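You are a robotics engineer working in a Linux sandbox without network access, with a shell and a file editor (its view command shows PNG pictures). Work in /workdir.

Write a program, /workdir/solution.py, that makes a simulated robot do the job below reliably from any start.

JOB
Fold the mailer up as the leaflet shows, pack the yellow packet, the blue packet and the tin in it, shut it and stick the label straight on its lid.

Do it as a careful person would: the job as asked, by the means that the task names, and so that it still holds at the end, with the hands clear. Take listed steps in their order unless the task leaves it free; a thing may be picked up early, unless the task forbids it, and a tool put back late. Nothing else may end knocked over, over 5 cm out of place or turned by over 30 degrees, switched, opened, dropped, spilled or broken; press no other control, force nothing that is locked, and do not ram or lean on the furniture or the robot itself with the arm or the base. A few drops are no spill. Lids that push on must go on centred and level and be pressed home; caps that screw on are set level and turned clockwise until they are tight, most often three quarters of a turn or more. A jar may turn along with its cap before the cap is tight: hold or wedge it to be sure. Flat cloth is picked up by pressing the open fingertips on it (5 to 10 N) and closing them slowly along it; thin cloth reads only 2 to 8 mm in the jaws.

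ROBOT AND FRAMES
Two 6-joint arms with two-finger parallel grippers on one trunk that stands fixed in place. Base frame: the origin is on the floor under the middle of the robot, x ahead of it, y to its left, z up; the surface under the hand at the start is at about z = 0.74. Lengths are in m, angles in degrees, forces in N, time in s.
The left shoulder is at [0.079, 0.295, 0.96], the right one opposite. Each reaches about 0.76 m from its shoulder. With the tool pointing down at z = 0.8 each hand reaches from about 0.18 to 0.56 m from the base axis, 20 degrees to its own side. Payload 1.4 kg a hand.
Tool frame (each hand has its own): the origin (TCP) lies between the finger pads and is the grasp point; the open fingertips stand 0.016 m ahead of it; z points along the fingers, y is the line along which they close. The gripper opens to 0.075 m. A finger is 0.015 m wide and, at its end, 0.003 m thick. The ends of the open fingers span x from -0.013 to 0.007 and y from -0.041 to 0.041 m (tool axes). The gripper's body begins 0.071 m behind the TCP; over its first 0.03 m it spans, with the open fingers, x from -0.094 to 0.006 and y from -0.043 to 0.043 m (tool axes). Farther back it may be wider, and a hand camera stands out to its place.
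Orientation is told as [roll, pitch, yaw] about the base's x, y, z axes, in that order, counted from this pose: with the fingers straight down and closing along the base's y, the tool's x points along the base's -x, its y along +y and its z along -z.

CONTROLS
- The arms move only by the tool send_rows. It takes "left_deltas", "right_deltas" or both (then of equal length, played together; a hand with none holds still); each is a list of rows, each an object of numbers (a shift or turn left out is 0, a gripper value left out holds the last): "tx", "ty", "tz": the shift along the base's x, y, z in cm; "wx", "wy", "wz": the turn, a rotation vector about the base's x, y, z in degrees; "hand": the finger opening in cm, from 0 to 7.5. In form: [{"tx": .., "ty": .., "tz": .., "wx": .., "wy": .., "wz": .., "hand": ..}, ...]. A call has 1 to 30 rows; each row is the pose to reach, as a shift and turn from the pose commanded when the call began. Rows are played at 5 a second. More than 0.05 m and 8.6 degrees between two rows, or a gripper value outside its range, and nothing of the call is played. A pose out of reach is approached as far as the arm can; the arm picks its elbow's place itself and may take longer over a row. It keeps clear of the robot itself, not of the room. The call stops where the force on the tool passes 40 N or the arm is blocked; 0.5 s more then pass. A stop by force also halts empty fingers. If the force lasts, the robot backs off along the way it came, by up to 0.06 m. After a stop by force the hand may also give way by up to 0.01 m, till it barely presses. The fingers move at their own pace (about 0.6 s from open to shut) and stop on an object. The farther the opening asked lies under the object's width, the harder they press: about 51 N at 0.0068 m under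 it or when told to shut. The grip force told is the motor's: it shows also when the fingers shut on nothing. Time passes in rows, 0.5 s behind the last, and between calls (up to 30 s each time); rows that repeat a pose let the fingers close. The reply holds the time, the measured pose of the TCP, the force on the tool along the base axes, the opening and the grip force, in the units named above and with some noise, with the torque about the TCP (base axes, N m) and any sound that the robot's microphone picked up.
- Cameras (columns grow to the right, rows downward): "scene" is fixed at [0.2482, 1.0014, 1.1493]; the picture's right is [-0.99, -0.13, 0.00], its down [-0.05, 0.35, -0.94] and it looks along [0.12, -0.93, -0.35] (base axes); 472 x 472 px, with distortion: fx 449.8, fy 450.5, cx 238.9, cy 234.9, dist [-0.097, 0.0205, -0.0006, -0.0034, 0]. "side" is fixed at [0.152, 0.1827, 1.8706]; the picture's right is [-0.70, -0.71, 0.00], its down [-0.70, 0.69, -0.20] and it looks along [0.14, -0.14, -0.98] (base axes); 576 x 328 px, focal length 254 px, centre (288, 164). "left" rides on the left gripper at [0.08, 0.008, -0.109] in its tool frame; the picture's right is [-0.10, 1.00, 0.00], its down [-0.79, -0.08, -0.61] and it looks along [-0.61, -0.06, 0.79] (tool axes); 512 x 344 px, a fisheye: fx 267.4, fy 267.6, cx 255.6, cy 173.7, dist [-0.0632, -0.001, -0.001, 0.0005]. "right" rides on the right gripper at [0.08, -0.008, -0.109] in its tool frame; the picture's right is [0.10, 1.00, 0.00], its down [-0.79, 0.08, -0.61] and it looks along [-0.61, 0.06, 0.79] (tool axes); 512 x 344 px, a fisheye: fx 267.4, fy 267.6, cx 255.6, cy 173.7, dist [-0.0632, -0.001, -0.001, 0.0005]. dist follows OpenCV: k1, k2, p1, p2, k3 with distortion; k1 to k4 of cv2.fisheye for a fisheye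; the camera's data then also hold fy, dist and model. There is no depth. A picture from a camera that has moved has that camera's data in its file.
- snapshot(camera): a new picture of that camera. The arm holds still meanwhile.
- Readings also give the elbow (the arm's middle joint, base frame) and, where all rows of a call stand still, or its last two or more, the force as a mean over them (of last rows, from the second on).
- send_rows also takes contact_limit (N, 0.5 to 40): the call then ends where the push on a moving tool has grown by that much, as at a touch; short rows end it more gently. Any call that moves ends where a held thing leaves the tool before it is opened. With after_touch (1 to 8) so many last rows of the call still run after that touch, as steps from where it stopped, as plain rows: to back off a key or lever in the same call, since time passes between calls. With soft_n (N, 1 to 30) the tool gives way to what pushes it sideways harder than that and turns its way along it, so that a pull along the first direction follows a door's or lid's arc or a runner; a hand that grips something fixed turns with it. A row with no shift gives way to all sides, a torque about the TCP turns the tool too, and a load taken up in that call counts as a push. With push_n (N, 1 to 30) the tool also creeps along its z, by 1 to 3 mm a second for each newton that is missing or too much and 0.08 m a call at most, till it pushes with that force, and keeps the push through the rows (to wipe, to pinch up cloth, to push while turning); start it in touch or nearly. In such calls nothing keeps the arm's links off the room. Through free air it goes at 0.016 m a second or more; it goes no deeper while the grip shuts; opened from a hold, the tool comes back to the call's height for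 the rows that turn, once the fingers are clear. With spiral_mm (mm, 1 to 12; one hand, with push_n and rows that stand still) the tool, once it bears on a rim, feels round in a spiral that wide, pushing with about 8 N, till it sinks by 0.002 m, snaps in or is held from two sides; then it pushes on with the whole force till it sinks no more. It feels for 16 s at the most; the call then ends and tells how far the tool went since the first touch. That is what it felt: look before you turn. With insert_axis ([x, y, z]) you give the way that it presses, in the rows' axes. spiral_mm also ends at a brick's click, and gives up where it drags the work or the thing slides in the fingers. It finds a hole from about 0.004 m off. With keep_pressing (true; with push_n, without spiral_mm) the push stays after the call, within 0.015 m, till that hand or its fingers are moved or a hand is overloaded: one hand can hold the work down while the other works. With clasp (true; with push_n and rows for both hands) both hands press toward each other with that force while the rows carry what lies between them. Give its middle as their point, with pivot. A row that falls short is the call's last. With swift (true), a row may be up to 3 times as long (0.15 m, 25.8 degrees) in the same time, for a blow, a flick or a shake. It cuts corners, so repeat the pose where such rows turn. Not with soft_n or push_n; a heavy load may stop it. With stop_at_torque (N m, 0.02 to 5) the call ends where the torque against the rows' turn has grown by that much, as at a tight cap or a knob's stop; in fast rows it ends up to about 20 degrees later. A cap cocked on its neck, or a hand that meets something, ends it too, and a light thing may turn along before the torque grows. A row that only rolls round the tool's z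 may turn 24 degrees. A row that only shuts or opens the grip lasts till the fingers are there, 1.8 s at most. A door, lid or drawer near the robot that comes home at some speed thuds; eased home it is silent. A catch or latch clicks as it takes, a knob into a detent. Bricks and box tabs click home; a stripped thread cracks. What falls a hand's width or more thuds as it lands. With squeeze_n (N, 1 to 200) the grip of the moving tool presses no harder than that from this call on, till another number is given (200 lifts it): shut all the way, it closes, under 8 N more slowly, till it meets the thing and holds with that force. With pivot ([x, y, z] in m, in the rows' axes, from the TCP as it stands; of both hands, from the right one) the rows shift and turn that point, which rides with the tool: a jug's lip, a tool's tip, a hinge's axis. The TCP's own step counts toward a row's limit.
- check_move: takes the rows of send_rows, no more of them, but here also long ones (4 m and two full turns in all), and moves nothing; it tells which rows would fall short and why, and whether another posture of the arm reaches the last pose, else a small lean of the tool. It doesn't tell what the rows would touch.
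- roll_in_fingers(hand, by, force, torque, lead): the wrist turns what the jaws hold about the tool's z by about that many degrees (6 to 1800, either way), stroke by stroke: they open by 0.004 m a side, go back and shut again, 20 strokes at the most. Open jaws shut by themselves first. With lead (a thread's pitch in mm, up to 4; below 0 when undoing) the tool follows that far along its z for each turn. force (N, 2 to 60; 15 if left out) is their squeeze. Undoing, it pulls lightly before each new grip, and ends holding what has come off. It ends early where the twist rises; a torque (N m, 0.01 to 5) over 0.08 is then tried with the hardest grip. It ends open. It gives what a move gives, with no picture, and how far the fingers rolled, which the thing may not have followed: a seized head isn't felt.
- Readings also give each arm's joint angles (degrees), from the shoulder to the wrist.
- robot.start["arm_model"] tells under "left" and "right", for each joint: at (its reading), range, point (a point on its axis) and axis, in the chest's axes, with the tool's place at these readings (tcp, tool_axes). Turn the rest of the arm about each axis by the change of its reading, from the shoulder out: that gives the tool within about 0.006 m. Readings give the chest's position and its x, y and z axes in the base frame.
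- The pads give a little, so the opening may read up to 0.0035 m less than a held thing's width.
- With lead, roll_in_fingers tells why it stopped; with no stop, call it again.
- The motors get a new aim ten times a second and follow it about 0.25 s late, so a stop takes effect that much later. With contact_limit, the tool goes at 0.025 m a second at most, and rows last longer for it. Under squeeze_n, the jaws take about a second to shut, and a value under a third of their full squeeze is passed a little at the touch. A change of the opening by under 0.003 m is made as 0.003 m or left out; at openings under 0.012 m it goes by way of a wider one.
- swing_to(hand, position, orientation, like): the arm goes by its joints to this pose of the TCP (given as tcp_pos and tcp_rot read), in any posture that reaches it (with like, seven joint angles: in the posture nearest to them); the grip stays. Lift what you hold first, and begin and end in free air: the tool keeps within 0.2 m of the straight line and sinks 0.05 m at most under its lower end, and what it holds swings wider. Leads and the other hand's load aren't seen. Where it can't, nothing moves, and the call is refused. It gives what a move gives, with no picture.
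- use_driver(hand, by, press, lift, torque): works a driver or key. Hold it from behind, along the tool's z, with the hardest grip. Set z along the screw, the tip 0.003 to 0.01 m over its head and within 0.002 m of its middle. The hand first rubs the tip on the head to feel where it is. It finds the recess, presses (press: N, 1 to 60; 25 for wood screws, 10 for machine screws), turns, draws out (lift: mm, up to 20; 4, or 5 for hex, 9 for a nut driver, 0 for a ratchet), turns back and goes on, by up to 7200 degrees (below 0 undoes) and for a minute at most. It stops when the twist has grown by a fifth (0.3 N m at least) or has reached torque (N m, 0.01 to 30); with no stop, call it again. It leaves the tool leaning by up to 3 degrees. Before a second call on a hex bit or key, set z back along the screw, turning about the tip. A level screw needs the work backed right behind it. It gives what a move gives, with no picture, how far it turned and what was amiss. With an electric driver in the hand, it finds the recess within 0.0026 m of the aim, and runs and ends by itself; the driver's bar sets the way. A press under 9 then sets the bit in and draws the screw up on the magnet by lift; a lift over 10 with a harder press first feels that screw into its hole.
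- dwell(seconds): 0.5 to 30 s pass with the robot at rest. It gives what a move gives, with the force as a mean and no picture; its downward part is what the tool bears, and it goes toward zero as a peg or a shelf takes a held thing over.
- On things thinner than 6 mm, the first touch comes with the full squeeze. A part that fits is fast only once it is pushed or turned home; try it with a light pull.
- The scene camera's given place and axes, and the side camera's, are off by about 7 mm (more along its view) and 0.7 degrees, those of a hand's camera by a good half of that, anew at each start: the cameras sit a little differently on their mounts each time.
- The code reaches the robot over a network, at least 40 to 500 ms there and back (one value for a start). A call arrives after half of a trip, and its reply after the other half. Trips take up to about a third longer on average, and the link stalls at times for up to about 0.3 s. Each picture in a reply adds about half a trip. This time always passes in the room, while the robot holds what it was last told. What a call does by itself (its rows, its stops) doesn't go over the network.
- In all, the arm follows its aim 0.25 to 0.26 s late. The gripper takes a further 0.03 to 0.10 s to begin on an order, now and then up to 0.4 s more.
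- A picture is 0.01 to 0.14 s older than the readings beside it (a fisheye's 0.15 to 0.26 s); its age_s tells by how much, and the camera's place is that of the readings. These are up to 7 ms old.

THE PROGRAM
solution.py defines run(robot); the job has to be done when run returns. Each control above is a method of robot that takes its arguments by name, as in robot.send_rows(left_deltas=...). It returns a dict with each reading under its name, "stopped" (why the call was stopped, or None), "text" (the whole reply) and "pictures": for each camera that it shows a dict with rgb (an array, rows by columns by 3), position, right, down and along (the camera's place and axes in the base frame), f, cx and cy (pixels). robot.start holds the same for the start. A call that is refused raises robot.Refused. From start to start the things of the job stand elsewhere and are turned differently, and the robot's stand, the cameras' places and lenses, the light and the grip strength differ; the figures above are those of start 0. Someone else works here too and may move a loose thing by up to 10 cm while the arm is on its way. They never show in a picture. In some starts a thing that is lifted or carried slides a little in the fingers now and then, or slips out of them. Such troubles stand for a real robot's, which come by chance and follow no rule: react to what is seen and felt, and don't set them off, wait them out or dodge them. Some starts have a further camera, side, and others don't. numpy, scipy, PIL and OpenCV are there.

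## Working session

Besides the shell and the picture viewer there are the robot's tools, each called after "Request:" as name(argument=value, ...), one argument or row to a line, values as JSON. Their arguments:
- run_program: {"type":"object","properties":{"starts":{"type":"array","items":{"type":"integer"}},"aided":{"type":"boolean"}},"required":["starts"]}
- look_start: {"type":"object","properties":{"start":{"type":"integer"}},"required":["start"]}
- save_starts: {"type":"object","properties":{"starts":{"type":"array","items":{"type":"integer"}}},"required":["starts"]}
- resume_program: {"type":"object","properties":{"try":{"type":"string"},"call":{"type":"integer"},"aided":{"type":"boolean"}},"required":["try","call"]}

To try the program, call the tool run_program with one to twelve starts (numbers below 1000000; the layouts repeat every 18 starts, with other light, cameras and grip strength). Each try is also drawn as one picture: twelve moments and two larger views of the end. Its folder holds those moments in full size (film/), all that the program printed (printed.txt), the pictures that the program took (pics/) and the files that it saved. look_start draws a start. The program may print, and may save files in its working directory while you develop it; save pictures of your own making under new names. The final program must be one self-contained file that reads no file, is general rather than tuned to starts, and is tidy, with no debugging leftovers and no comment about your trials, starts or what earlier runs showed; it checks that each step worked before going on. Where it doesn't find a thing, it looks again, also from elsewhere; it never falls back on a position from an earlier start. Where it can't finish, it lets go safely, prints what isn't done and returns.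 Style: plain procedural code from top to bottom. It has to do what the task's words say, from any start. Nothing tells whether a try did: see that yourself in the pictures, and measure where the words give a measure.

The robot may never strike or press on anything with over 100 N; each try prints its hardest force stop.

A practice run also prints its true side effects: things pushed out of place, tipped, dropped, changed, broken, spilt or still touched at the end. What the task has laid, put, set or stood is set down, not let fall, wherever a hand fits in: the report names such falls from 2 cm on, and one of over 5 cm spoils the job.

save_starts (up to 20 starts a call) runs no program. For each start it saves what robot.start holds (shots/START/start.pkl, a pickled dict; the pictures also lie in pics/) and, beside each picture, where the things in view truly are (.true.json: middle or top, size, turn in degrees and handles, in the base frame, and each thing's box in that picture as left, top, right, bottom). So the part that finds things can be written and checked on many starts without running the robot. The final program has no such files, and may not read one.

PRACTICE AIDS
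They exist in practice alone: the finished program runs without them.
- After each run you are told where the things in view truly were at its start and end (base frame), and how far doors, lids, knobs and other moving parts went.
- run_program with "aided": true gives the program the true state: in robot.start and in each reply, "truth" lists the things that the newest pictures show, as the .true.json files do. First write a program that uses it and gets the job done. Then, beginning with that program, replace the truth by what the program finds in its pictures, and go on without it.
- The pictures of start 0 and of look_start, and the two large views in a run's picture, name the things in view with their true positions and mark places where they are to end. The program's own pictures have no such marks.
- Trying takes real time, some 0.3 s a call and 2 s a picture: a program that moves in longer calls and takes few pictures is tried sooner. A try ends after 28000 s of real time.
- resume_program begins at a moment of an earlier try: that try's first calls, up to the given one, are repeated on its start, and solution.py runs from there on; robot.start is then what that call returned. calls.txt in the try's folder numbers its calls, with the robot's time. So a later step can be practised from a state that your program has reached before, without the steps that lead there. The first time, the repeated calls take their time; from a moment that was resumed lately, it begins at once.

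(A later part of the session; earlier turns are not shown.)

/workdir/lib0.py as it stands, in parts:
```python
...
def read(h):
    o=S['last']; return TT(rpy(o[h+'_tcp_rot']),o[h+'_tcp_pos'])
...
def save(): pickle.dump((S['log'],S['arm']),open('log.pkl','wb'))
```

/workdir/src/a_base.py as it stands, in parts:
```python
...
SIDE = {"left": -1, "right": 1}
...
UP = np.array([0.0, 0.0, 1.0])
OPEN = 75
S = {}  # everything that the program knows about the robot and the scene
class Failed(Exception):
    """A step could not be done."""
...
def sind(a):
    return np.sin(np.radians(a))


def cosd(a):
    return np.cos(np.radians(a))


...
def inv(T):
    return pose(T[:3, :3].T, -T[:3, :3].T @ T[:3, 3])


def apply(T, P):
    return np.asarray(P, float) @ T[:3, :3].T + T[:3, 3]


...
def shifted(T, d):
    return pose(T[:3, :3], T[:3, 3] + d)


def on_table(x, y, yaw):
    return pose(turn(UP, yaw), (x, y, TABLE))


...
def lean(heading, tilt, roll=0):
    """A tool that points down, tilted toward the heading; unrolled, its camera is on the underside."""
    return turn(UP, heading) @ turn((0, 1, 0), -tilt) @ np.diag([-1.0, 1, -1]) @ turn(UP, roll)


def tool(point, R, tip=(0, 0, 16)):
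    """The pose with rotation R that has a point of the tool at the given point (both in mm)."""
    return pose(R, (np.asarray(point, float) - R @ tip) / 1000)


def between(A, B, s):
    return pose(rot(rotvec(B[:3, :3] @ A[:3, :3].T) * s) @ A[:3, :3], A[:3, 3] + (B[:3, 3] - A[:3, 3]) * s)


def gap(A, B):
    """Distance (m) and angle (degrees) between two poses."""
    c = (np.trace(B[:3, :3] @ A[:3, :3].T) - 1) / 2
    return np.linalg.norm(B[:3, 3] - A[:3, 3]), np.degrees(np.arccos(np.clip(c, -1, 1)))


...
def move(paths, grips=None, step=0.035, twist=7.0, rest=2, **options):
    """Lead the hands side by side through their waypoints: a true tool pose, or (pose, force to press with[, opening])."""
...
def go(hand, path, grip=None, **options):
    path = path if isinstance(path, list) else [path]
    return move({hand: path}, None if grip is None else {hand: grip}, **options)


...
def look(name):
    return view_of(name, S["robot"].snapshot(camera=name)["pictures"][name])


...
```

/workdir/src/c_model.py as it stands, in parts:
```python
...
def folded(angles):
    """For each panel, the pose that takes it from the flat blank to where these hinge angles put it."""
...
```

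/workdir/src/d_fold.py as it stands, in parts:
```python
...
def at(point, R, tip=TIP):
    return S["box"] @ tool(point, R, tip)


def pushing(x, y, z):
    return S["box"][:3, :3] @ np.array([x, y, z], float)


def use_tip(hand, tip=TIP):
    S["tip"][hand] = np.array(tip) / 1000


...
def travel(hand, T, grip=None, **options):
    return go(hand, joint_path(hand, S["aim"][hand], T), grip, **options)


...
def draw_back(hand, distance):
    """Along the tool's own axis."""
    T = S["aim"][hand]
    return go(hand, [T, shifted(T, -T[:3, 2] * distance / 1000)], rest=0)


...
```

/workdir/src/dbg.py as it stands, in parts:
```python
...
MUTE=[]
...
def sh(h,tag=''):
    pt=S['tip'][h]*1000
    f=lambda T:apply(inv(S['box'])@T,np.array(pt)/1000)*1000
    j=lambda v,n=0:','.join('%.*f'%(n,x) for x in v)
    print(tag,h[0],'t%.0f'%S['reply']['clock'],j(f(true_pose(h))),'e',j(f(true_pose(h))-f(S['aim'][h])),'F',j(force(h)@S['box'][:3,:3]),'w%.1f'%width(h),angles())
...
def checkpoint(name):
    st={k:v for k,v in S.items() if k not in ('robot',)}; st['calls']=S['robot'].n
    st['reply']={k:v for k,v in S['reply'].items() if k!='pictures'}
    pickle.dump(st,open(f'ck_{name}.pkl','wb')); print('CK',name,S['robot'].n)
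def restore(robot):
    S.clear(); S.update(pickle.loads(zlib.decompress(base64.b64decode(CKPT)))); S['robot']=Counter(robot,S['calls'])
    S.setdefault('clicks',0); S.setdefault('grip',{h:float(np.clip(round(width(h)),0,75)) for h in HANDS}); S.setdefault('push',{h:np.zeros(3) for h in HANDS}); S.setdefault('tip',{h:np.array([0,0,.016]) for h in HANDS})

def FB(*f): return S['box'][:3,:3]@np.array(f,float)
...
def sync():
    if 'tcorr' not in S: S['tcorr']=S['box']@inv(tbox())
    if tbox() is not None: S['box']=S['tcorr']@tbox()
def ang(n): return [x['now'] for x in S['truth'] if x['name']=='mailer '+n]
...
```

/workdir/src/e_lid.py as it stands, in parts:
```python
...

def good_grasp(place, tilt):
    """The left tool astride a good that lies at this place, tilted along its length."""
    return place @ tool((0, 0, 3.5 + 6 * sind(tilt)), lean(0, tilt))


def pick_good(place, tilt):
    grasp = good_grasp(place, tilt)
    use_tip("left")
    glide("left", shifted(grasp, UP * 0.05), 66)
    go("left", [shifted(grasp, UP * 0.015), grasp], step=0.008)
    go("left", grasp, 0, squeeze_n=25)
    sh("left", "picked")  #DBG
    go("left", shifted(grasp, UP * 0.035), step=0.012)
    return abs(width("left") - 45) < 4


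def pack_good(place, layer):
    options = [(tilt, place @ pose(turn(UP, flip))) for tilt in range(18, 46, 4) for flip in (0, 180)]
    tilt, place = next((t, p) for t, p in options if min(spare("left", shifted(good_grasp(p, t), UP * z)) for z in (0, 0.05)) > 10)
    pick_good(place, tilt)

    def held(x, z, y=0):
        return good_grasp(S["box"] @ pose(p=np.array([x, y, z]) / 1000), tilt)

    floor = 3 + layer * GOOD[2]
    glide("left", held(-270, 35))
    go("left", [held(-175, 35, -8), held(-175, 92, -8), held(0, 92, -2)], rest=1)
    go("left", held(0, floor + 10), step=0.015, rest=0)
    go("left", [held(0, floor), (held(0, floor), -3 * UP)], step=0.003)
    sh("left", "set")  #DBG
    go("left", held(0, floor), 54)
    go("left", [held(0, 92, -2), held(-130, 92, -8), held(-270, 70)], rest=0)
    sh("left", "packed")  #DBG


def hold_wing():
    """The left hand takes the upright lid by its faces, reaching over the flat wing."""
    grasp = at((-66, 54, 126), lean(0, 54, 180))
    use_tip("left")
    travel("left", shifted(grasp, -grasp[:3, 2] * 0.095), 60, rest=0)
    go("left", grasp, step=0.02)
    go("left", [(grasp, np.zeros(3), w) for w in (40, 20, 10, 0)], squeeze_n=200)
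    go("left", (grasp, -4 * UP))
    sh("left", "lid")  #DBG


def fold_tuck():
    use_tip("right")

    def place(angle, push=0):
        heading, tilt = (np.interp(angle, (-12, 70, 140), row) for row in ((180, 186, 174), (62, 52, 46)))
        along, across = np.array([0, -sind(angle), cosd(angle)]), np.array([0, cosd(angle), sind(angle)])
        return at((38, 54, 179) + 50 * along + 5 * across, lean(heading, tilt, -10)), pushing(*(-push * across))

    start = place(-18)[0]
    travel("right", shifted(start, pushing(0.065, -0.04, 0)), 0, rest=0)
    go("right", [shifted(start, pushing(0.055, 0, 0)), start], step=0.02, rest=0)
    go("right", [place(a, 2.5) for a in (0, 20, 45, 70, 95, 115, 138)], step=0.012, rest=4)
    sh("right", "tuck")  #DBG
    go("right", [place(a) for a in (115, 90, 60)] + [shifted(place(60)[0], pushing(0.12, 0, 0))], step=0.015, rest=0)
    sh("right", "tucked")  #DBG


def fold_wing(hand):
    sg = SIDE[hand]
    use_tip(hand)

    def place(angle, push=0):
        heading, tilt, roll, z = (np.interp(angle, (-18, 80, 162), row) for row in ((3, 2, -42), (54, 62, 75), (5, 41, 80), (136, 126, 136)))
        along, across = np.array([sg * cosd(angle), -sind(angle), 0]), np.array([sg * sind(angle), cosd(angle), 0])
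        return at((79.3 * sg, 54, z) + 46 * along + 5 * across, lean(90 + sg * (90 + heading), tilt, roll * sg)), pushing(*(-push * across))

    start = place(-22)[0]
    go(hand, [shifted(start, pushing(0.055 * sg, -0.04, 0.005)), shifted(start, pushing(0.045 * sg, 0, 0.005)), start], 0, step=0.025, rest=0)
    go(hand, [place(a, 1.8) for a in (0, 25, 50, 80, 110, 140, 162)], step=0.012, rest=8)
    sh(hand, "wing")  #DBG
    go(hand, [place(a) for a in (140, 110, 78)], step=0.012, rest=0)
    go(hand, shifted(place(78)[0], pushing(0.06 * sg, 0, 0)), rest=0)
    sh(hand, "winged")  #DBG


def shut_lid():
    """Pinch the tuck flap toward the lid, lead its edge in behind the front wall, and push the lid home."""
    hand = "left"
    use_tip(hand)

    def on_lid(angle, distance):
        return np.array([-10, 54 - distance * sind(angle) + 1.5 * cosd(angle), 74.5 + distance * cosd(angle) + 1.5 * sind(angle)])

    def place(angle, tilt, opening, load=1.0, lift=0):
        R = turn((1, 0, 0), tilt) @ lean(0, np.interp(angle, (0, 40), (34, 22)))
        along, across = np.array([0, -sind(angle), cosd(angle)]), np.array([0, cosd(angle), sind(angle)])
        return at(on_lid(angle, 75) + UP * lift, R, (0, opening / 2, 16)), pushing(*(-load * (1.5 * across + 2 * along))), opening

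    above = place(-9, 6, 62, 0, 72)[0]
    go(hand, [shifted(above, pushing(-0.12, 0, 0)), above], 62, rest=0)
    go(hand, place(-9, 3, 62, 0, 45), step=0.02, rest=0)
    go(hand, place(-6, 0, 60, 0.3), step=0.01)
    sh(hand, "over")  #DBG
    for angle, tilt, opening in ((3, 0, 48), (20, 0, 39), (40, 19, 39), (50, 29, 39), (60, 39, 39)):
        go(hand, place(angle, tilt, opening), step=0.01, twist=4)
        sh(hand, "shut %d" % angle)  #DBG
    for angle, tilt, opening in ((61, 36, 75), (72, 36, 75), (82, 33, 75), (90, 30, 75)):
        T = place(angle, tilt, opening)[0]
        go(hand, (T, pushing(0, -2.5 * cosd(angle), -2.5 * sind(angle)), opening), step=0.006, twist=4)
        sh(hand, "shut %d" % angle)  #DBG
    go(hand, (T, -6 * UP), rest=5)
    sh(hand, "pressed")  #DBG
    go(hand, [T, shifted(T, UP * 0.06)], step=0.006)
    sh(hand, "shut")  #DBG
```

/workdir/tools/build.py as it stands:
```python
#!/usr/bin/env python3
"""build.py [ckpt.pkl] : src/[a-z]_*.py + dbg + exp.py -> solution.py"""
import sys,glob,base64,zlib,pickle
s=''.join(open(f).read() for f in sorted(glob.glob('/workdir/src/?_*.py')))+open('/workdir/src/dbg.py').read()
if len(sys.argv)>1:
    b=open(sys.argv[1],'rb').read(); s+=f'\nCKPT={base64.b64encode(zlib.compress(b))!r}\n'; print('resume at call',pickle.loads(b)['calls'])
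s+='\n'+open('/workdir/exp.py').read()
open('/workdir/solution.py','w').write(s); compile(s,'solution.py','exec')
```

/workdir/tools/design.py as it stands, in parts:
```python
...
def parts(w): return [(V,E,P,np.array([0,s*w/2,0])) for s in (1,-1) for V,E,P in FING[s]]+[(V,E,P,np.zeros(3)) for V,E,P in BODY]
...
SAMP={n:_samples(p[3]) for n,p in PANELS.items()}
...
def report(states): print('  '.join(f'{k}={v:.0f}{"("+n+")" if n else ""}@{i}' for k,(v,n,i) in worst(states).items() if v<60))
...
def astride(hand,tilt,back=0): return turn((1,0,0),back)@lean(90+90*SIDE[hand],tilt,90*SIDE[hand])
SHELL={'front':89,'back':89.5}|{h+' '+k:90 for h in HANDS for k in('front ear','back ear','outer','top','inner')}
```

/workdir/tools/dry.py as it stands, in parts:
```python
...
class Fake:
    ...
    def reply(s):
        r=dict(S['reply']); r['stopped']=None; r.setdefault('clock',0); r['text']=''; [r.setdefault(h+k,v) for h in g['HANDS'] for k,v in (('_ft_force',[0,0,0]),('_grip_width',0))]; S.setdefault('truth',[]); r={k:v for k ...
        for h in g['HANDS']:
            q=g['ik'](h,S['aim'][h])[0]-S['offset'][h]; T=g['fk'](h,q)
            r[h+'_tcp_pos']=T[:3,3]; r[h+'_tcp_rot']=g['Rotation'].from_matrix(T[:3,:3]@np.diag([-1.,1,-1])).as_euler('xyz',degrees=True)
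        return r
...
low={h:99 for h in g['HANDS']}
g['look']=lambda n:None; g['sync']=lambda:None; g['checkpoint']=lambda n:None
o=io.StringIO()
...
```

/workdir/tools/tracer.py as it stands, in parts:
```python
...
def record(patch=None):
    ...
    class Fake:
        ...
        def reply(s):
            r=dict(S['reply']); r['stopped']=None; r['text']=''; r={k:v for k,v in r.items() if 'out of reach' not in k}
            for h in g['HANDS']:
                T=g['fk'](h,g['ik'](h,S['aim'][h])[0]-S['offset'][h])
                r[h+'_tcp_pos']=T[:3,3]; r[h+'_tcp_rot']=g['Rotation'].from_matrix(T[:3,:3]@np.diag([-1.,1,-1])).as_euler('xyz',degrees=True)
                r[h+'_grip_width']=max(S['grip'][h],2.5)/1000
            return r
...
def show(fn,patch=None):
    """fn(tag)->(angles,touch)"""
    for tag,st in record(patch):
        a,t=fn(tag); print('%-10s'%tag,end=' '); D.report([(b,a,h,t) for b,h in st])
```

```bash
cd /workdir; python3 - <<'E'
s=open('src/e_lid.py').read()
s=s.replace('''def good_grasp(''','''def lean_lid():
    """Bend the lid back, out of the wrist's way, while the left hand holds its side wall."""
    use_tip("right")

    def place(angle, push=0):
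        along, across = np.array([0, sind(angle), cosd(angle)]), np.array([0, cosd(angle), -sind(angle)])
        R = lean(135, np.interp(angle, (-12, 66), (70, 50)), 8)
        return at((45, 54, 74.5) + 75 * along - 4 * across, R), pushing(*(push * across))

    start = place(-25)[0]
    travel("right", shifted(start, pushing(0.05, -0.03, 0.01)), 0, rest=0)
    go("right", [start] + [place(a, 1.8) for a in (0, 20, 40, 64)], step=0.015)
    sh("right", "leant")  #DBG
    go("right", [place(40), place(10), shifted(start, pushing(0.1, -0.03, 0.01))], step=0.025, rest=0)
    sh("right", "lean")  #DBG


def good_grasp(''',1)
a=s.index('    grasp = at((-66, 54, 126)'); b=s.index('    go("left", (grasp, -4 * UP))')
s=s[:a]+'''    def grasp(y, back=0):
        R = lean(0, 54, 180)
        return at(np.array([-66, y, np.interp(y, (54, 80), (126, 120))]) - R[:, 2] * back, R)

    use_tip("left")
    travel("left", grasp(78, 90), OPEN, rest=0)
    go("left", grasp(78), step=0.02)
    sh("left", "round")  #DBG
    go("left", [(grasp(y), np.zeros(3), w) for y, w in ((74, 60), (68, 45), (62, 30), (58, 18), (55, 10), (54, 0))], squeeze_n=200)
    sh("left", "gripped")  #DBG
    grasp = grasp(54)
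'''+s[b:]
s=s.replace('held(-175, 35, -8), held(-175, 92, -8), held(0, 92, -2)','held(-175, 35), held(-175, 92), held(0, 92)').replace('held(0, 92, -2), held(-130, 92, -8), held(-270, 70)','held(0, 92), held(-130, 92), held(-270, 70)')
s=s.replace('    pick_good(place, tilt)\n','    assert pick_good(place, tilt)\n')
open('src/e_lid.py','w').write(s)
s=open('src/dbg.py').read()
s+='''def guard(mm=25):
    m=[x for x in S['truth'] if x['name']=='mailer']; b=S['box']; sync()
    if m and (m[0]['tilt']>6 or gap(b,S['box'])[0]>mm/1000): raise Failed('box moved')
'''
open('src/dbg.py','w').write(s)
s=open('tools/dry.py').read().replace("g['sync']=lambda:None;","g['sync']=lambda:None; g['guard']=lambda *a:None;").replace("r.setdefault('clock',0);","r.setdefault('clock',0); r['left_grip_width']=.045;")
open('tools/dry.py','w').write(s)
s=open('tools/tracer.py').read().replace("g['sync']=lambda:None;","g['sync']=lambda:None; g['guard']=lambda *a:None;").replace("max(S['grip'][h],2.5)/1000",".045")
open('tools/tracer.py','w').write(s)
E
cat > exp.py <<'E'
def run(robot):
    restore(robot); robot=S['robot']; sync(); MUTE.extend(['ear','outer','inner','wall top','t wall','k wall'])
    T=at((-87.5,5,45),astride('left',0,35)); go('left',T); go('left',T,0); go('left',(T,-4*UP))
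    lean_lid(); guard()
    go('left',S['aim']['left'],40); draw_back('left',70)
    go('left',at((-190,-20,110),lean(0,20)),rest=0); guard(); checkpoint('lean')
    goods=[(.32,.433,40),(.563,.312,127),(.487,.504,121)]
    for i,g in enumerate(goods):
        pack_good(S['tcorr']@on_table(*g),i); guard()
    print([(t['centre'],t['yaw'],t['tilt']) for t in S['truth'] if t['name'] in('tin','packet')])
    checkpoint('packed')
    hold_wing(); guard(); fold_tuck(); guard(); checkpoint('tuck'); fold_wing('right'); guard(); checkpoint('rwing')
    grasp=at((30,-55,51),lean(180,50)); use_tip('right')
    travel('right',shifted(grasp,UP*.05-grasp[:3,2]*.02),30,rest=0); go('right',grasp,step=.02); go('right',grasp,0); go('right',(grasp,-4*UP)); sh('right','front')
    go('left',S['aim']['left'],40); draw_back('left',105); guard()
    fold_wing('left'); checkpoint('lwing')
    go('right',grasp,30); go('right',[shifted(grasp,UP*.04-grasp[:3,2]*.03),shifted(grasp,UP*.05+FB(.13,0,0))],rest=0); guard()
    shut_lid(); look('scene')
E
python3 tools/build.py runs/053_start5/ck_seated.pkl; python3 tools/dry.py
cat > tmp/t3.py <<'E'
import sys; sys.path.insert(0,'/workdir/tools')
from tracer import *
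a=dict(D.SHELL); n=[0]
def fn(tag):
    t={'left':{},'right':{}}
    if tag in('leant','lean'): t['right']['lid']=3; t['left']={k:3 for k in D.PANELS if k not in('lid','tuck')}
    if tag=='picked': a['lid']=-33
    if tag=='gripped': a['lid']=0
    if tag in('gripped','lid','tuck','tucked') or (tag in('wing','winged','front') and 'right wing' not in a) or tag=='front': t['left']|={'lid':3,'left wing':3}
    if tag in('tuck','tucked'): t['right']['tuck']=3
    if tag in('wing','winged'):
        a['tuck']=75; h='left' if 'right wing' in a else 'right'; t[h][h+' wing']=3; t['right']['front']=3
        if tag=='winged': a[h+' wing']=90
    if tag=='front': t['right']['front']=3
    if tag.startswith(('over','shut','pressed')):
        t['left']|={'lid':3,'tuck':3}; t['right']['front']=3
        if ' ' in tag: a['lid']=int(tag.split()[1]); a['tuck']=117 if a['lid']<70 else 90
    return dict(a),t
show(fn)
E
python3 tmp/t3.py 2>&1 | cut -c1-200 | head -20
```

```text
resume at call 217
limits: 0 [] [] {'left': 17, 'right': 26}
leant      l card=11(lid)@0  l joint=35(q3)@0  r card=-15(tuck)@30  r joint=36(q3)@19
lean       l card=12(lid)@0  l joint=37(q3)@0  r card=-15(tuck)@1  r joint=31(q3)@10
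picked     l card=15(left inner)@2  l table=52@40  l plate=47@5  l joint=31(q6)@17  r card=58(right outer)@0  r joint=31(q3)@0
set        l card=5(base)@47  l table=55@46  l plate=45@5  l joint=17(q6)@24  r card=58(right outer)@0  r joint=31(q3)@0
packed     l card=4(lid)@0  l table=55@0  l joint=17(q6)@20  r card=58(right outer)@0  r joint=31(q3)@0
picked     l card=15(left wing)@10  l table=52@16  l joint=19(q6)@0  r card=58(right outer)@0  r joint=31(q3)@0
set        l card=9(left wing)@6  l joint=17(q6)@13  r card=58(right outer)@0  r joint=31(q3)@0
packed     l card=6(lid)@0  l joint=17(q6)@19  r card=58(right outer)@0  r joint=31(q3)@0
picked     l card=53(left wing)@29  l table=52@43  l joint=20(q6)@42  r card=58(right outer)@0  r joint=31(q3)@0
set        l card=16(left top)@54  l joint=17(q6)@41  r card=58(right outer)@0  r joint=31(q3)@0
packed     l card=11(lid)@0  l joint=17(q6)@18  r card=58(right outer)@0  r joint=31(q3)@0
round      l card=4(left wing)@39  l joint=20(q4)@34  r card=58(right outer)@0  r joint=31(q3)@0
gripped    l card=30(tuck)@5  l joint=31(q6)@0  r card=44(right wing)@0  r joint=31(q3)@0
lid        l card=30(tuck)@0  l joint=31(q6)@0  r card=44(right wing)@0  r joint=31(q3)@0
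tuck       l card=30(tuck)@0  l joint=31(q6)@0  r card=17(right wing)@11  r joint=28(far)@22
tucked     l card=30(tuck)@0  l joint=31(q6)@0  r card=29(right wing)@0  r joint=25(q4)@11
wing       l card=30(tuck)@0  l joint=31(q6)@0  r card=13(lid)@27  r joint=27(q4)@6
winged     l card=30(tuck)@0  l joint=31(q6)@0  r card=16(lid)@0  r joint=27(q5)@14
front      l card=30(tuck)@0  l joint=31(q6)@0  r card=-2(right wing)@8  r table=49@15  r joint=29(q5)@0
wing       l card=13(lid)@54  l joint=10(q6)@30  r card=2(right wing)@0  r table=49@0  r joint=48(q5)@0  hands=59@52
```

Request:
resume_program(
  try="053",
  call=217,
  aided=true,
)

```text
refused: try: one of 043_start5, 044_start5, 045_start5, 046_start5, 047_start5, 048_start5, 049_start5, 050_start5, 051_start5, 052_start5, 053_start5, 054_start5
```

Request:
resume_program(
  try="053_start5",
  call=217,
  aided=true,
)

```text
start 5: the program ran to its end; ended at 767 s after 81 calls; force stops 0; side effects: none; picture: runs/055_start5/film.png
truly, at the start (base frame, m): mailer middle [0.397, -0.002, 0.741], turned 6.0 degrees; packet middle [0.563, 0.312, 0.748], turned 127.0 degrees; mailer inside top [0.397, 0.002, 0.743], turned 6.0 degrees; packet middle [0.331, 0.41, 0.748], turned 55.0 degrees; tin middle [0.487, 0.504, 0.748], turned 121.0 degrees; label middle [0.266, -0.317, 0.815], turned -97.0 degrees; label feeder middle [0.304, -0.322, 0.777], turned -97.0 degrees; mailer tuck flap middle [0.369, 0.261, 0.741], turned to -0.0 degrees (shut 90.0, open 0.0); mailer left lid wing middle [0.272, 0.164, 0.741], turned to 0.0 degrees (shut 90.0, open 0.0); mailer lid middle [0.378, 0.176, 0.741], turned to -0.0 degrees (shut 90.0, open 0.0); mailer left back ear middle [0.277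, 0.074, 0.741], turned to 0.0 degrees (shut 90.0, open 0.0); mailer back wall middle [0.388, 0.088, 0.741], turned to -0.0 degrees (shut 90.0, open 0.0); mailer right lid wing middle [0.484, 0.187, 0.741], turned to 0.0 degrees (shut 90.0, open 0.0); mailer right back ear middle [0.499, 0.098, 0.741], turned to 0.0 degrees (shut 90.0, open 0.0); mailer left outer wall middle [0.27, -0.016, 0.741], turned to -0.0 degrees (shut 90.0, open 0.0); mailer left front ear middle [0.296, -0.103, 0.741], turned to -0.0 degrees (shut 90.0, open 0.0)
truly, at the end (base frame, m): mailer middle [0.359, 0.121, 0.741], turned -80.0 degrees; packet middle [0.353, 0.115, 0.767], turned 107.0 degrees; mailer inside top [0.363, 0.121, 0.743], turned -80.0 degrees; packet middle [0.354, 0.105, 0.751], turned -73.0 degrees; tin middle [0.354, 0.107, 0.783], turned -72.0 degrees; label middle [0.266, -0.317, 0.815], turned -97.0 degrees; mailer lid middle [0.422, 0.132, 0.866], turned to -9.3 degrees (shut 90.0, open 0.0); mailer left lid wing middle [0.38, 0.211, 0.87], turned to 78.6 degrees (shut 90.0, open 0.0); mailer left wall top middle [0.343, 0.207, 0.815], turned to 85.5 degrees (shut 90.0, open 0.0); mailer front wall middle [0.306, 0.111, 0.778], turned to 90.2 degrees (shut 90.0, open 0.0); mailer right wall top middle [0.375, 0.034, 0.815], turned to 87.0 degrees (shut 90.0, open 0.0); mailer right lid wing middle [0.41, 0.048, 0.87], turned to 87.0 degrees (shut 90.0, open 0.0); mailer right front ear middle [0.345, 0.029, 0.777], turned to 89.5 degrees (shut 90.0, open 0.0); mailer right outer wall middle [0.375, 0.031, 0.778], turned to 89.6 degrees (shut 90.0, open 0.0); mailer left inner wall middle [0.344, 0.203, 0.779], turned to 94.0 degrees (shut 90.0, open 0.0);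 mailer left front ear middle [0.313, 0.201, 0.777], turned to 89.5 degrees (shut 90.0, open 0.0)
truly, parts that move: mailer tuck flap turns from 90 (shut) to 0 (open) degrees: -0 at the start, -0 to 16.6 on the way, 3.9 at the end; mailer left lid wing turns from 90 (shut) to 0 (open) degrees: 0 at the start, -1 to 143.3 on the way, 78.6 at the end; mailer lid turns from 90 (shut) to 0 (open) degrees: -0 at the start, -50.4 to 5.6 on the way, -9.3 at the end; mailer left back ear turns from 90 (shut) to 0 (open) degrees: 0 at the start, 0 to 0 on the way, 0 at the end; mailer back wall turns from 90 (shut) to 0 (open) degrees: -0 at the start, -0 to 91 on the way, 89.4 at the end; mailer right lid wing turns from 90 (shut) to 0 (open) degrees: 0 at the start, -1.1 to 157.9 on the way, 87 at the end; mailer right back ear turns from 90 (shut) to 0 (open) degrees: 0 at the start, 0 to 0 on the way, 0 at the end; mailer left outer wall turns from 90 (shut) to 0 (open) degrees: -0 at the start, -0 to 89.7 on the way, 89.6 at the end
4 |395 120 741 -84 t0
picked l t599 -173,188,3 e 1,1,-2 F -0,-0,0 w44.5 lid=-24 |395 120 741 -84 t0
set l t613 -1,-2,22 e -1,-2,-2 F -1,-1,3 w44.5  |395 120 741 -84 t0
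packed l t618 -270,-1,75 e -0,-1,-1 F 0,-2,-0 w54.5 lid=-24 |395 120 741 -84 t0
picked l t634 -373,130,4 e -0,-1,-1 F -0,1,1 w45.4 lid=-24 |395 120 741 -84 t0
set l t654 -0,-4,38 e -0,-4,-2 F -0,0,3 w45.4  |395 120 741 -84 t0
packed l t659 -273,-4,74 e -3,-4,-1 F -0,-2,-0 w54.4 lid=-24 |395 120 741 -84 t0
[([0.395, 0.123, 0.767], 96.0, 0), ([0.393, 0.112, 0.751], -83.0, 0), ([0.395, 0.114, 0.783], -83.0, 0)]
CK packed 258
round l t670 -65,77,121 e 1,-1,0 F -0,0,1 w75.0 lid=-24 |395 120 741 -84 t0
gripped l t672 -66,55,127 e 0,1,1 F -0,2,0 w2.7  |397 119 742 -84 t0
lid l t674 -66,54,126 e -0,0,-0 F 0,0,4 w2.7  |396 120 741 -84 t0
tuck r t685 42,48,166 e 4,31,21 F 2,1,4 w0.0 llw=5 tf=17 lid=6 |394 124 741 -88 t0
tucked r t689 159,8,205 e 1,-5,-4 F -1,3,-0 w0.0 llw=3 tf=5 |393 116 742 -85 t0
CK tuck 267
wing r t698 40,34,131 e 3,-1,-5 F 1,-1,1 w0.0 rlw=158 tf=5 |395 117 742 -84 t0
winged r t702 157,8,124 e 3,-2,-2 F -2,2,-0 w0.0 rlw=87 tf=5 |395 118 742 -84 t0
CK rwing 271
front r t711 32,-58,46 e 2,-3,-5 F 1,0,5 w2.3 tf=5 |394 118 742 -84 t0
wing l t728 -38,38,136 e -1,3,-0 F -1,-0,0 w0.0 llw=143 lid=-16 tf=5 |394 118 741 -84 t0
winged l t732 -154,10,124 e 0,0,-2 F 2,-3,0 w0.0 llw=79 |394 118 741 -84 t0
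CK lwing 281
over l t743 -9,28,147 e 1,-5,-2 F 0,-1,1 w58.9 lid=-13 llw=79 tf=4 rlw=87 |394 118 742 -84 t0
shut 3 l t744 -13,15,140 e -3,-12,-10 F 0,2,-0 w47.9 lid=-10 llw=79 tf=4 rlw=87 |394 118 741 -84 t0
shut 20 l t746 -15,-0,137 e -5,-10,-8 F 0,1,-1 w39.3 lid=-10 llw=79 tf=4 rlw=87 |394 118 741 -84 t0
shut 40 l t748 -16,-19,118 e -6,-8,-9 F 1,2,-0 w39.3 llw=79 lid=-10 rlw=87 |394 118 741 -84 t0
shut 50 l t750 -16,-27,106 e -6,-7,-8 F 1,2,-0 w39.3 llw=79 lid=-10 |394 118 741 -84 t0
shut 60 l t752 -15,-31,94 e -5,-5,-7 F -0,-0,1 w39.3 llw=79 lid=-10 |394 118 741 -84 t0
shut 61 l t754 -12,-30,100 e -2,12,10 F -2,2,8 w74.1 llw=79 lid=-9 |390 115 743 -84 t2
shut 72 l t756 -11,-26,100 e -1,21,23 F -4,-1,12 w73.9 llw=79 lid=-9 |390 115 741 -84 t0
shut 82 l t758 -10,-22,96 e 0,30,30 F -5,-2,15 w73.8 lid=-9 llw=79 |390 115 741 -84 t0
shut 90 l t760 -7,-18,93 e 3,36,35 F -5,-2,15 w73.8 lid=-9 llw=79 |390 115 741 -84 t0
pressed l t762 -7,-18,92 e 3,35,34 F -3,0,17 w73.6 lid=-9 llw=79 |390 115 741 -84 t0
shut l t766 -11,-52,118 e -1,1,0 F -0,0,-1 w74.6 lid=-9 llw=79 rlw=87 |359 121 741 -80 t0
!! taken
```

```bash
cd /workdir; head -12 runs/055_start5/printed.txt | cut -c1-200; ls runs/055_start5/film; sed -n 258,268p runs/055_start5/calls.txt
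```

```text
leant r t548 44,113,113 e -1,-7,2 F 2,-4,3 w0.0 lid=-50 |397 120 742 -84 t0
lean r t551 146,-14,147 e 1,-2,-4 F -1,2,-2 w0.0  |397 120 742 -84 t0
CK lean 226
picked l t569 -320,-46,5 e -0,-3,-1 F 0,-0,0 w44.6 lid=-24 |397 120 741 -84 t0
set l t585 -0,-3,7 e -0,-3,-1 F 0,-0,4 w44.6  |397 120 741 -84 t0
packed l t590 -269,-1,78 e 1,-1,3 F 0,1,-0 w54.6 lid=-24 |395 120 741 -84 t0
picked l t599 -173,188,3 e 1,1,-2 F -0,-0,0 w44.5 lid=-24 |395 120 741 -84 t0
set l t613 -1,-2,22 e -1,-2,-2 F -1,-1,3 w44.5  |395 120 741 -84 t0
packed l t618 -270,-1,75 e -0,-1,-1 F 0,-2,-0 w54.5 lid=-24 |395 120 741 -84 t0
picked l t634 -373,130,4 e -0,-1,-1 F -0,1,1 w45.4 lid=-24 |395 120 741 -84 t0
set l t654 -0,-4,38 e -0,-4,-2 F -0,0,3 w45.4  |395 120 741 -84 t0
packed l t659 -273,-4,74 e -3,-4,-1 F -0,-2,-0 w54.4 lid=-24 |395 120 741 -84 t0
00_532s.png
01_564s.png
02_564s.png
03_594s.png
04_628s.png
05_666s.png
06_666s.png
07_701s.png
08_739s.png
09_766s.png
10_766s.png
11_767s.png
258 658.8 s send_rows
259 665.7 s send_rows
260 667.6 s send_rows
261 669.9 s send_rows
262 672.4 s send_rows
263 674.1 s send_rows
264 678.5 s send_rows
265 680.6 s send_rows
266 685.1 s send_rows
267 688.9 s send_rows
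268 691.3 s send_rows
```

View /workdir/runs/055_start5/film.png

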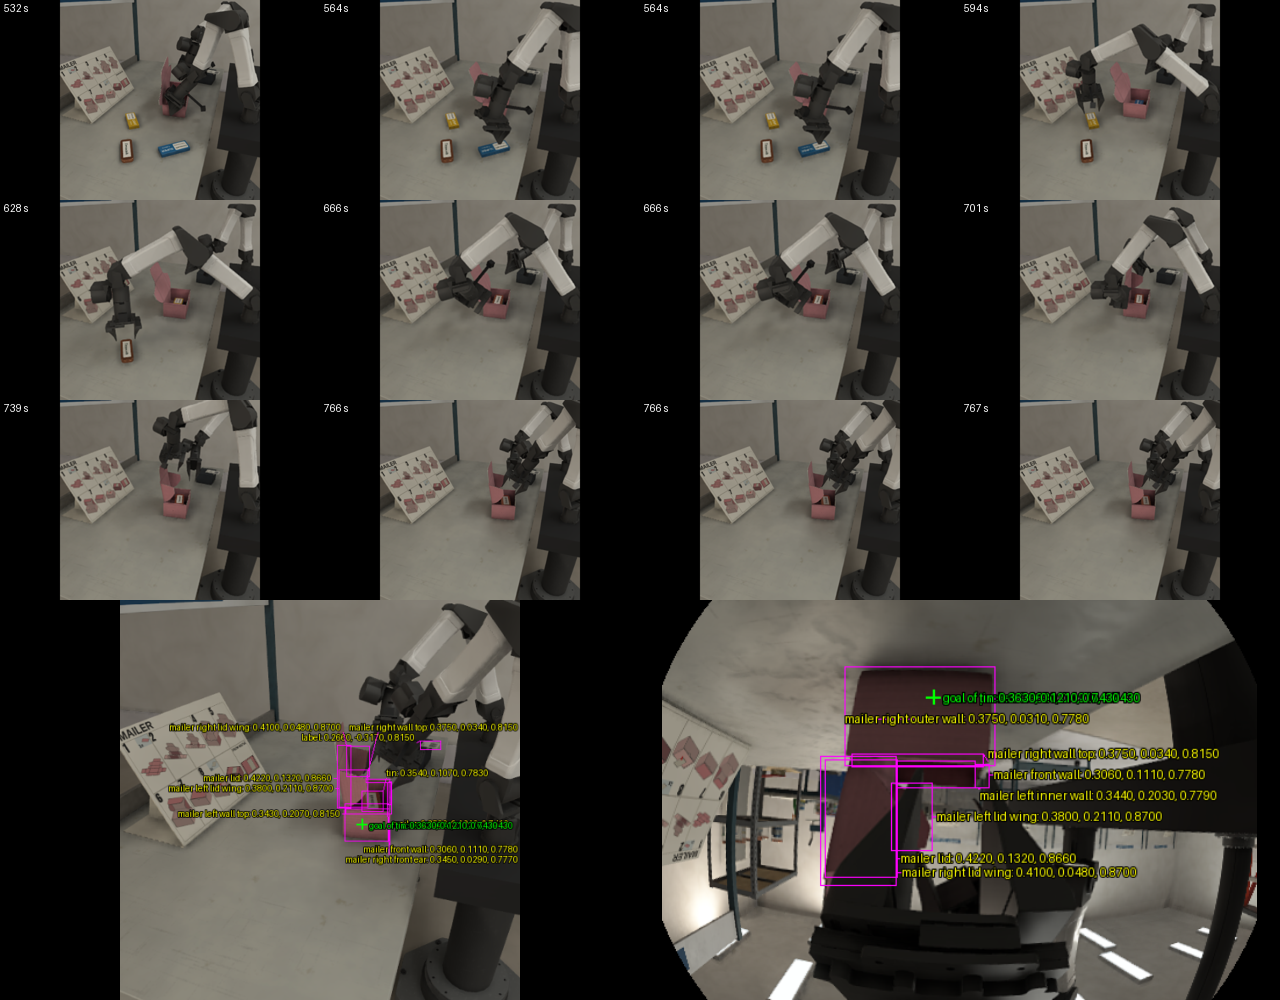

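```bash
cd /workdir
python3 - <<'E'
s=open('src/e_lid.py').read()
a=s.index('def fold_tuck'); b=s.index('def shut_lid')
s=s[:a]+'''def fold_tuck():
    use_tip("right")
    hold = S["aim"]["left"]

    def place(angle, push=0):
        heading, tilt = (np.interp(angle, (-12, 70, 140), row) for row in ((184, 186, 174), (62, 52, 46)))
        along, across = np.array([0, -sind(angle), cosd(angle)]), np.array([0, cosd(angle), sind(angle)])
        return at((30, 52, 179) + 55 * along + 5 * across, lean(heading, tilt, -10)), pushing(*(-push * across))

    start = place(-20)[0]
    travel("right", shifted(start, pushing(0.075, -0.04, 0)), 0, rest=0)
    go("right", [shifted(start, pushing(0.065, 0, 0)), start], step=0.02, rest=0)
    for angle, push in ((0, 2), (20, 5), (45, 5), (70, 4), (95, 3.5), (115, 3), (140, 3)):
        move({"right": [place(angle, push)], "left": [(hold, pushing(0, push * cosd(angle), -3))]}, step=0.012)
        sh("right", "tuck")  #DBG
    move({"right": [place(a) for a in (115, 90, 60)] + [shifted(place(60)[0], pushing(0.13, 0, 0))], "left": [(hold, -4 * UP)]}, step=0.015, rest=0)
    sh("right", "tucked")  #DBG


def fold_wing(hand, give=0):
    """Turn a wing in, and on against the lid, which gives way by so many degrees meanwhile."""
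    sg = SIDE[hand]
    use_tip(hand)

    def place(angle, push=0):
        heading, tilt, roll, z = (np.interp(angle, (-18, 80, 162), row) for row in ((3, 2, -42), (54, 62, 75), (5, 41, 80), (136, 126, 136)))
        along, across = np.array([sg * cosd(angle), -sind(angle), 0]), np.array([sg * sind(angle), cosd(angle), 0])
        y = 54 + give * np.interp(angle, (-18, 20, 90, 162), (0.5, -0.3, 0, 1))
        return at((79.3 * sg, y, z) + 46 * along + 5 * across, lean(90 + sg * (90 + heading), tilt, roll * sg)), pushing(*(-push * across))

    start = place(-22)[0]
    go(hand, [shifted(start, pushing(0.055 * sg, -0.04, 0.005)), shifted(start, pushing(0.045 * sg, 0, 0.005)), start], 0, step=0.025, rest=0)
    go(hand, [place(a, 1.8) for a in (0, 25, 50, 80, 110, 140, 164)], step=0.012, rest=8)
    sh(hand, "wing")  #DBG
    go(hand, [place(a) for a in (140, 110, 78)], step=0.012, rest=0)
    go(hand, shifted(place(78)[0], pushing(0.06 * sg, 0, 0)), rest=0)
    sh(hand, "winged")  #DBG


def nod_lid():
    """The left hand bends the lid forward so that it stays upright."""
    hold = inv(S["box"]) @ S["aim"]["left"]
    nod = folded({"back": 90, "lid": 24})["lid"] @ inv(folded({"back": 90})["lid"])
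    go("left", [(S["box"] @ between(np.eye(4), nod, 0.5) @ hold, -4 * UP), (S["box"] @ nod @ hold, -4 * UP), (S["box"] @ hold, -4 * UP)], twist=4)


'''+s[b:]
s=s.replace('''    above = place(-9, 6, 62, 0, 72)[0]''','''    above = place(-15, 6, 68, 0, 72)[0]''').replace("above], 62, rest=0)","above], 68, rest=0)").replace("place(-9, 3, 62, 0, 45)","place(-15, 3, 68, 0, 45)").replace("place(-6, 0, 60, 0.3)","place(-12, 0, 66, 0.3)")
open('src/e_lid.py','w').write(s)
E
cat > exp.py <<'E'
def run(robot):
    restore(robot); robot=S['robot']; sync(); MUTE.extend(['ear','outer','inner','wall top','t wall','k wall'])
    hold_wing(); guard(); nod_lid(); sh('left','nod'); checkpoint('nod'); fold_tuck(); guard(); checkpoint('tuck')
    if ang('tuck flap') and ang('tuck flap')[0]<55: return
    fold_wing('right'); guard(); checkpoint('rwing')
    grasp=at((30,-55,51),lean(180,50)); use_tip('right')
    travel('right',shifted(grasp,UP*.05-grasp[:3,2]*.02+FB(0,-.008,0)),30,rest=0); go('right',grasp,step=.02); go('right',grasp,0); go('right',(grasp,-4*UP)); sh('right','front')
    go('left',S['aim']['left'],40); draw_back('left',105); guard(); sh('left','free')
    fold_wing('left',14); checkpoint('lwing')
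    go('right',grasp,30); go('right',[shifted(grasp,UP*.04-grasp[:3,2]*.03),shifted(grasp,UP*.05+FB(.13,0,0))],rest=0); guard()
    shut_lid(); look('scene')
E
python3 tools/build.py runs/055_start5/ck_packed.pkl; python3 tools/dry.py; sed -i "s/    if tag=='gripped': a\['lid'\]=0/    if tag=='gripped': a['lid']=0\n    if tag=='nod': t['left']|={'lid':3,'left wing':3,'tuck':3}/" tmp/t3.py; python3 tmp/t3.py 2>&1 | cut -c1-200 | head -22
```

```text
resume at call 258
limits: 0 [] [] {'left': 14, 'right': 26}
round      l card=-3(left wing)@39  l joint=17(q4)@34  r card=44(right wing)@0  r joint=28(q3)@0
gripped    l card=30(tuck)@5  l joint=34(q6)@0  r card=44(right wing)@0  r joint=28(q3)@0
lid        l card=30(tuck)@0  l joint=34(q5)@0  r card=44(right wing)@0  r joint=28(q3)@0
nod        l card=29(left top)@3  l joint=32(q5)@3  r card=44(right wing)@0  r joint=28(q3)@0
tuck       l card=30(tuck)@0  l joint=34(q5)@0  r card=16(right wing)@13  r joint=27(far)@25
tuck       l card=30(tuck)@0  l joint=34(q5)@0  r card=36(lid)@0  r joint=36(far)@0
tuck       l card=30(tuck)@0  l joint=34(q5)@0  r card=32(lid)@1  r joint=38(q5)@0
tuck       l card=30(tuck)@0  l joint=34(q5)@0  r card=36(lid)@0  r joint=41(q5)@0
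tuck       l card=30(tuck)@0  l joint=34(q5)@0  r card=35(lid)@0  r joint=45(q5)@0
tuck       l card=30(tuck)@0  l joint=34(q5)@0  r card=29(lid)@0  r joint=51(q5)@0
tuck       l card=30(tuck)@0  l joint=34(q5)@0  r card=18(lid)@1  r joint=53(q5)@0
tucked     l card=30(tuck)@0  l joint=34(q5)@0  r card=23(lid)@0  r joint=31(q4)@12
wing       l card=30(tuck)@0  l joint=34(q5)@0  r card=12(lid)@27  r joint=30(q4)@27
winged     l card=30(tuck)@0  l joint=34(q5)@0  r card=14(lid)@0  r joint=28(q5)@13
front      l card=30(tuck)@0  l joint=34(q5)@0  r card=0(right wing)@6  r table=49@13  r joint=30(q5)@0
free       l card=0(left wing)@0  l joint=14(q4)@7  r card=-2(front)@0  r table=49@0  r joint=50(q5)@0
wing       l card=-2(lid)@47  l joint=7(q4)@13  r card=2(right wing)@0  r table=49@0  r joint=50(q5)@0  hands=58@47
winged     l card=2(lid)@0  l joint=15(q4)@14  r card=2(right wing)@0  r table=49@0  r joint=50(q5)@0
over       l card=31(left wing)@20  l joint=15(q4)@0  r card=2(right wing)@0  r table=49@0  r joint=42(q5)@10
shut 3     l card=39(left wing)@0  l joint=42(q4)@0  r joint=42(q5)@0
shut 20    l card=44(left wing)@0  l joint=41(q4)@0  r joint=42(q5)@0
shut 40    l card=40(front)@2  l joint=49(q3)@2  r joint=42(q5)@0
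```

Request:
resume_program(
  try="055_start5",
  call=258,
  aided=true,
)

```text
start 5: the program ran to its end; ended at 702 s after 16 calls; force stops 0; side effects: refill lid is still touched; refill left dust is still touched; picture: runs/056_start5/film.png
truly, at the start (base frame, m): mailer middle [0.397, -0.002, 0.741], turned 6.0 degrees; packet middle [0.563, 0.312, 0.748], turned 127.0 degrees; mailer inside top [0.397, 0.002, 0.743], turned 6.0 degrees; packet middle [0.331, 0.41, 0.748], turned 55.0 degrees; tin middle [0.487, 0.504, 0.748], turned 121.0 degrees; label middle [0.266, -0.317, 0.815], turned -97.0 degrees; label feeder middle [0.304, -0.322, 0.777], turned -97.0 degrees; mailer tuck flap middle [0.369, 0.261, 0.741], turned to -0.0 degrees (shut 90.0, open 0.0); mailer left lid wing middle [0.272, 0.164, 0.741], turned to 0.0 degrees (shut 90.0, open 0.0); mailer lid middle [0.378, 0.176, 0.741], turned to -0.0 degrees (shut 90.0, open 0.0); mailer left back ear middle [0.277, 0.074, 0.741], turned to 0.0 degrees (shut 90.0, open 0.0); mailer back wall middle [0.388, 0.088, 0.741], turned to -0.0 degrees (shut 90.0, open 0.0); mailer right lid wing middle [0.484, 0.187, 0.741], turned to 0.0 degrees (shut 90.0, open 0.0); mailer right back ear middle [0.499, 0.098, 0.741], turned to 0.0 degrees (shut 90.0, open 0.0); mailer left outer wall middle [0.27, -0.016, 0.741], turned to -0.0 degrees (shut 90.0, open 0.0); mailer left front ear middle [0.296, -0.103, 0.741], turned to -0.0 degrees (shut 90.0, open 0.0)
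truly, at the end (base frame, m): mailer middle [0.394, 0.117, 0.742], turned -85.0 degrees; packet middle [0.392, 0.116, 0.767], turned 99.0 degrees; mailer inside top [0.398, 0.117, 0.743], turned -85.0 degrees; packet middle [0.39, 0.105, 0.751], turned -79.0 degrees; tin middle [0.39, 0.107, 0.783], turned -80.0 degrees; label middle [0.266, -0.317, 0.815], turned -97.0 degrees; mailer left lid wing middle [0.436, 0.227, 0.866], turned to 1.7 degrees (shut 90.0, open 0.0); mailer lid middle [0.445, 0.121, 0.867], turned to 0.2 degrees (shut 90.0, open 0.0); mailer left wall top middle [0.387, 0.204, 0.815], turned to 85.5 degrees (shut 90.0, open 0.0); mailer tuck flap middle [0.436, 0.12, 0.951], turned to 12.4 degrees (shut 90.0, open 0.0); mailer left inner wall middle [0.387, 0.2, 0.779], turned to 93.9 degrees (shut 90.0, open 0.0); mailer left outer wall middle [0.386, 0.207, 0.778], turned to 89.6 degrees (shut 90.0, open 0.0); mailer right lid wing middle [0.454, 0.015, 0.866], turned to -1.0 degrees (shut 90.0, open 0.0); mailer back wall middle [0.447, 0.121, 0.778], turned to 90.9 degrees (shut 90.0, open 0.0); mailer left front ear middle [0.356, 0.201, 0.777], turned to 89.5 degrees (shut 90.0, open 0.0); mailer front wall middle [0.34, 0.112, 0.778], turned to 89.5 degrees (shut 90.0, open 0.0)
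truly, parts that move: mailer tuck flap turns from 90 (shut) to 0 (open) degrees: -0 at the start, -0 to 29.6 on the way, 12.4 at the end; mailer left lid wing turns from 90 (shut) to 0 (open) degrees: 0 at the start, -0.7 to 5.3 on the way, 1.7 at the end; mailer lid turns from 90 (shut) to 0 (open) degrees: -0 at the start, -50.4 to 6.2 on the way, 0.2 at the end; mailer left back ear turns from 90 (shut) to 0 (open) degrees: 0 at the start, 0 to 0 on the way, 0 at the end; mailer back wall turns from 90 (shut) to 0 (open) degrees: -0 at the start, -0 to 91.1 on the way, 90.9 at the end; mailer right lid wing turns from 90 (shut) to 0 (open) degrees: 0 at the start, -1.1 to 0 on the way, -1 at the end; mailer right back ear turns from 90 (shut) to 0 (open) degrees: 0 at the start, 0 to 0 on the way, 0 at the end; mailer left outer wall turns from 90 (shut) to 0 (open) degrees: -0 at the start, -0 to 89.7 on the way, 89.6 at the end
round l t670 -65,78,120 e 1,-0,-1 F -0,-0,0 w75.0 lid=-24 |395 120 741 -84 t0
gripped l t673 -65,56,129 e 1,2,3 F -0,2,-0 w2.7  |399 119 743 -84 t1
lid l t674 -66,56,126 e -0,2,-0 F -0,1,5 w2.7  |398 120 741 -84 t0
nod l t678 -66,51,126 e 1,-0,-0 F 1,-1,4 w2.7  |397 120 742 -84 t0
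CK nod 264
tuck r t687 28,48,227 e -2,-9,-7 F 0,3,-0 w0.0 tf=6 |396 121 741 -85 t0
tuck r t689 28,27,224 e -2,-10,-8 F -2,6,1 w0.0 llw=5 tf=12 lid=6 |400 124 741 -88 t0
tuck r t691 29,19,220 e -1,2,-1 F -1,6,3 w0.0 llw=4 tf=21 lid=6 |400 123 741 -88 t0
tuck r t692 30,17,212 e -0,15,10 F -0,5,4 w0.0 llw=4 tf=29 lid=6 |400 122 741 -87 t0
tuck r t694 31,29,199 e 1,33,20 F -1,6,5 w0.0 llw=3 tf=26 lid=5 |400 122 741 -87 t0
tuck r t696 31,37,189 e 1,37,29 F 2,3,7 w0.0 llw=3 tf=30 lid=5 |399 122 741 -87 t0
tuck r t698 34,57,170 e 4,44,30 F 4,1,5 w0.0 tf=25 lid=4 |399 121 741 -87 t0
tucked r t702 162,3,206 e 2,-4,-5 F -0,1,-1 w0.0 tf=12 |394 117 742 -85 t0
CK tuck 274
```

```bash
cd /workdir; ls runs/056_start5/film; python3 -c "
from PIL import Image
import glob
fs=sorted(glob.glob('runs/056_start5/film/*'))[6:10]
o=Image.new('RGB',(1600,600))
for i,f in enumerate(fs):
    a=Image.open(f).convert('RGB').point(lambda v:255*(v/255)**.65); o.paste(a.crop((240,20,400,260)).resize((400,600),Image.LANCZOS),(400*i,0))
o.save('tmp/v.png'); print(fs)"
cat > tmp/d9.py <<'E'
import sys; sys.path.insert(0,'/workdir/tools')
from design import *
box=on_table(.40,.122,-87)
st=[]
for angle,p,tf,l in ((0,(28,48,227),6,0),(20,(28,27,224),12,6),(45,(29,19,220),21,6),(70,(30,17,212),29,6),(95,(31,29,199),26,5),(115,(31,37,189),30,5)):
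    heading, tilt = (np.interp(angle, (-12, 70, 140), row) for row in ((184, 186, 174), (62, 52, 46)))
    T=on_table(.397,.12,-84)@tool(p,lean(heading,tilt,-10)); A=SHELL|{'lid':l,'tuck':tf}
    F=folded(A); P=apply(box@F['tuck'],SAMP['tuck']); Q=(P-T[:3,3])@T[:3,:3]*1000
    print(angle,[round(((Q-o)@E[:,:3].T+E[:,3]).max(1).min()) for V,E,_,o in parts(0)],end=' ')
    report([(box,A,{'right':(T,0)},{'right':{'tuck':3}})])
E
python3 tmp/d9.py
```

```text
00_532s.png
01_564s.png
02_564s.png
03_594s.png
04_594s.png
05_628s.png
06_628s.png
07_666s.png
08_666s.png
09_702s.png
10_702s.png
11_702s.png
['runs/056_start5/film/06_628s.png', 'runs/056_start5/film/07_666s.png', 'runs/056_start5/film/08_666s.png', 'runs/056_start5/film/09_702s.png']
0 [1, -2, 9, -3, 0, 9, 35, 61, 83, 73] r card=32(lid)@0  r joint=34(q5)@0
20 [-3, -4, 10, -1, 4, 10, 37, 63, 85, 75] r card=31(lid)@0  r joint=37(q5)@0
45 [-3, -3, 12, -2, 5, 12, 39, 65, 87, 77] r card=28(lid)@0  r joint=40(q5)@0
70 [-2, 1, 12, -1, 8, 12, 39, 65, 87, 77] r card=24(lid)@0  r joint=38(far)@0
95 [-4, -3, 3, -1, 6, 10, 30, 56, 78, 68] r card=14(lid)@0  r joint=39(far)@0
115 [-1, 0, 0, 0, 7, 11, 24, 50, 72, 65] r card=6(lid)@0  r joint=39(far)@0
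```

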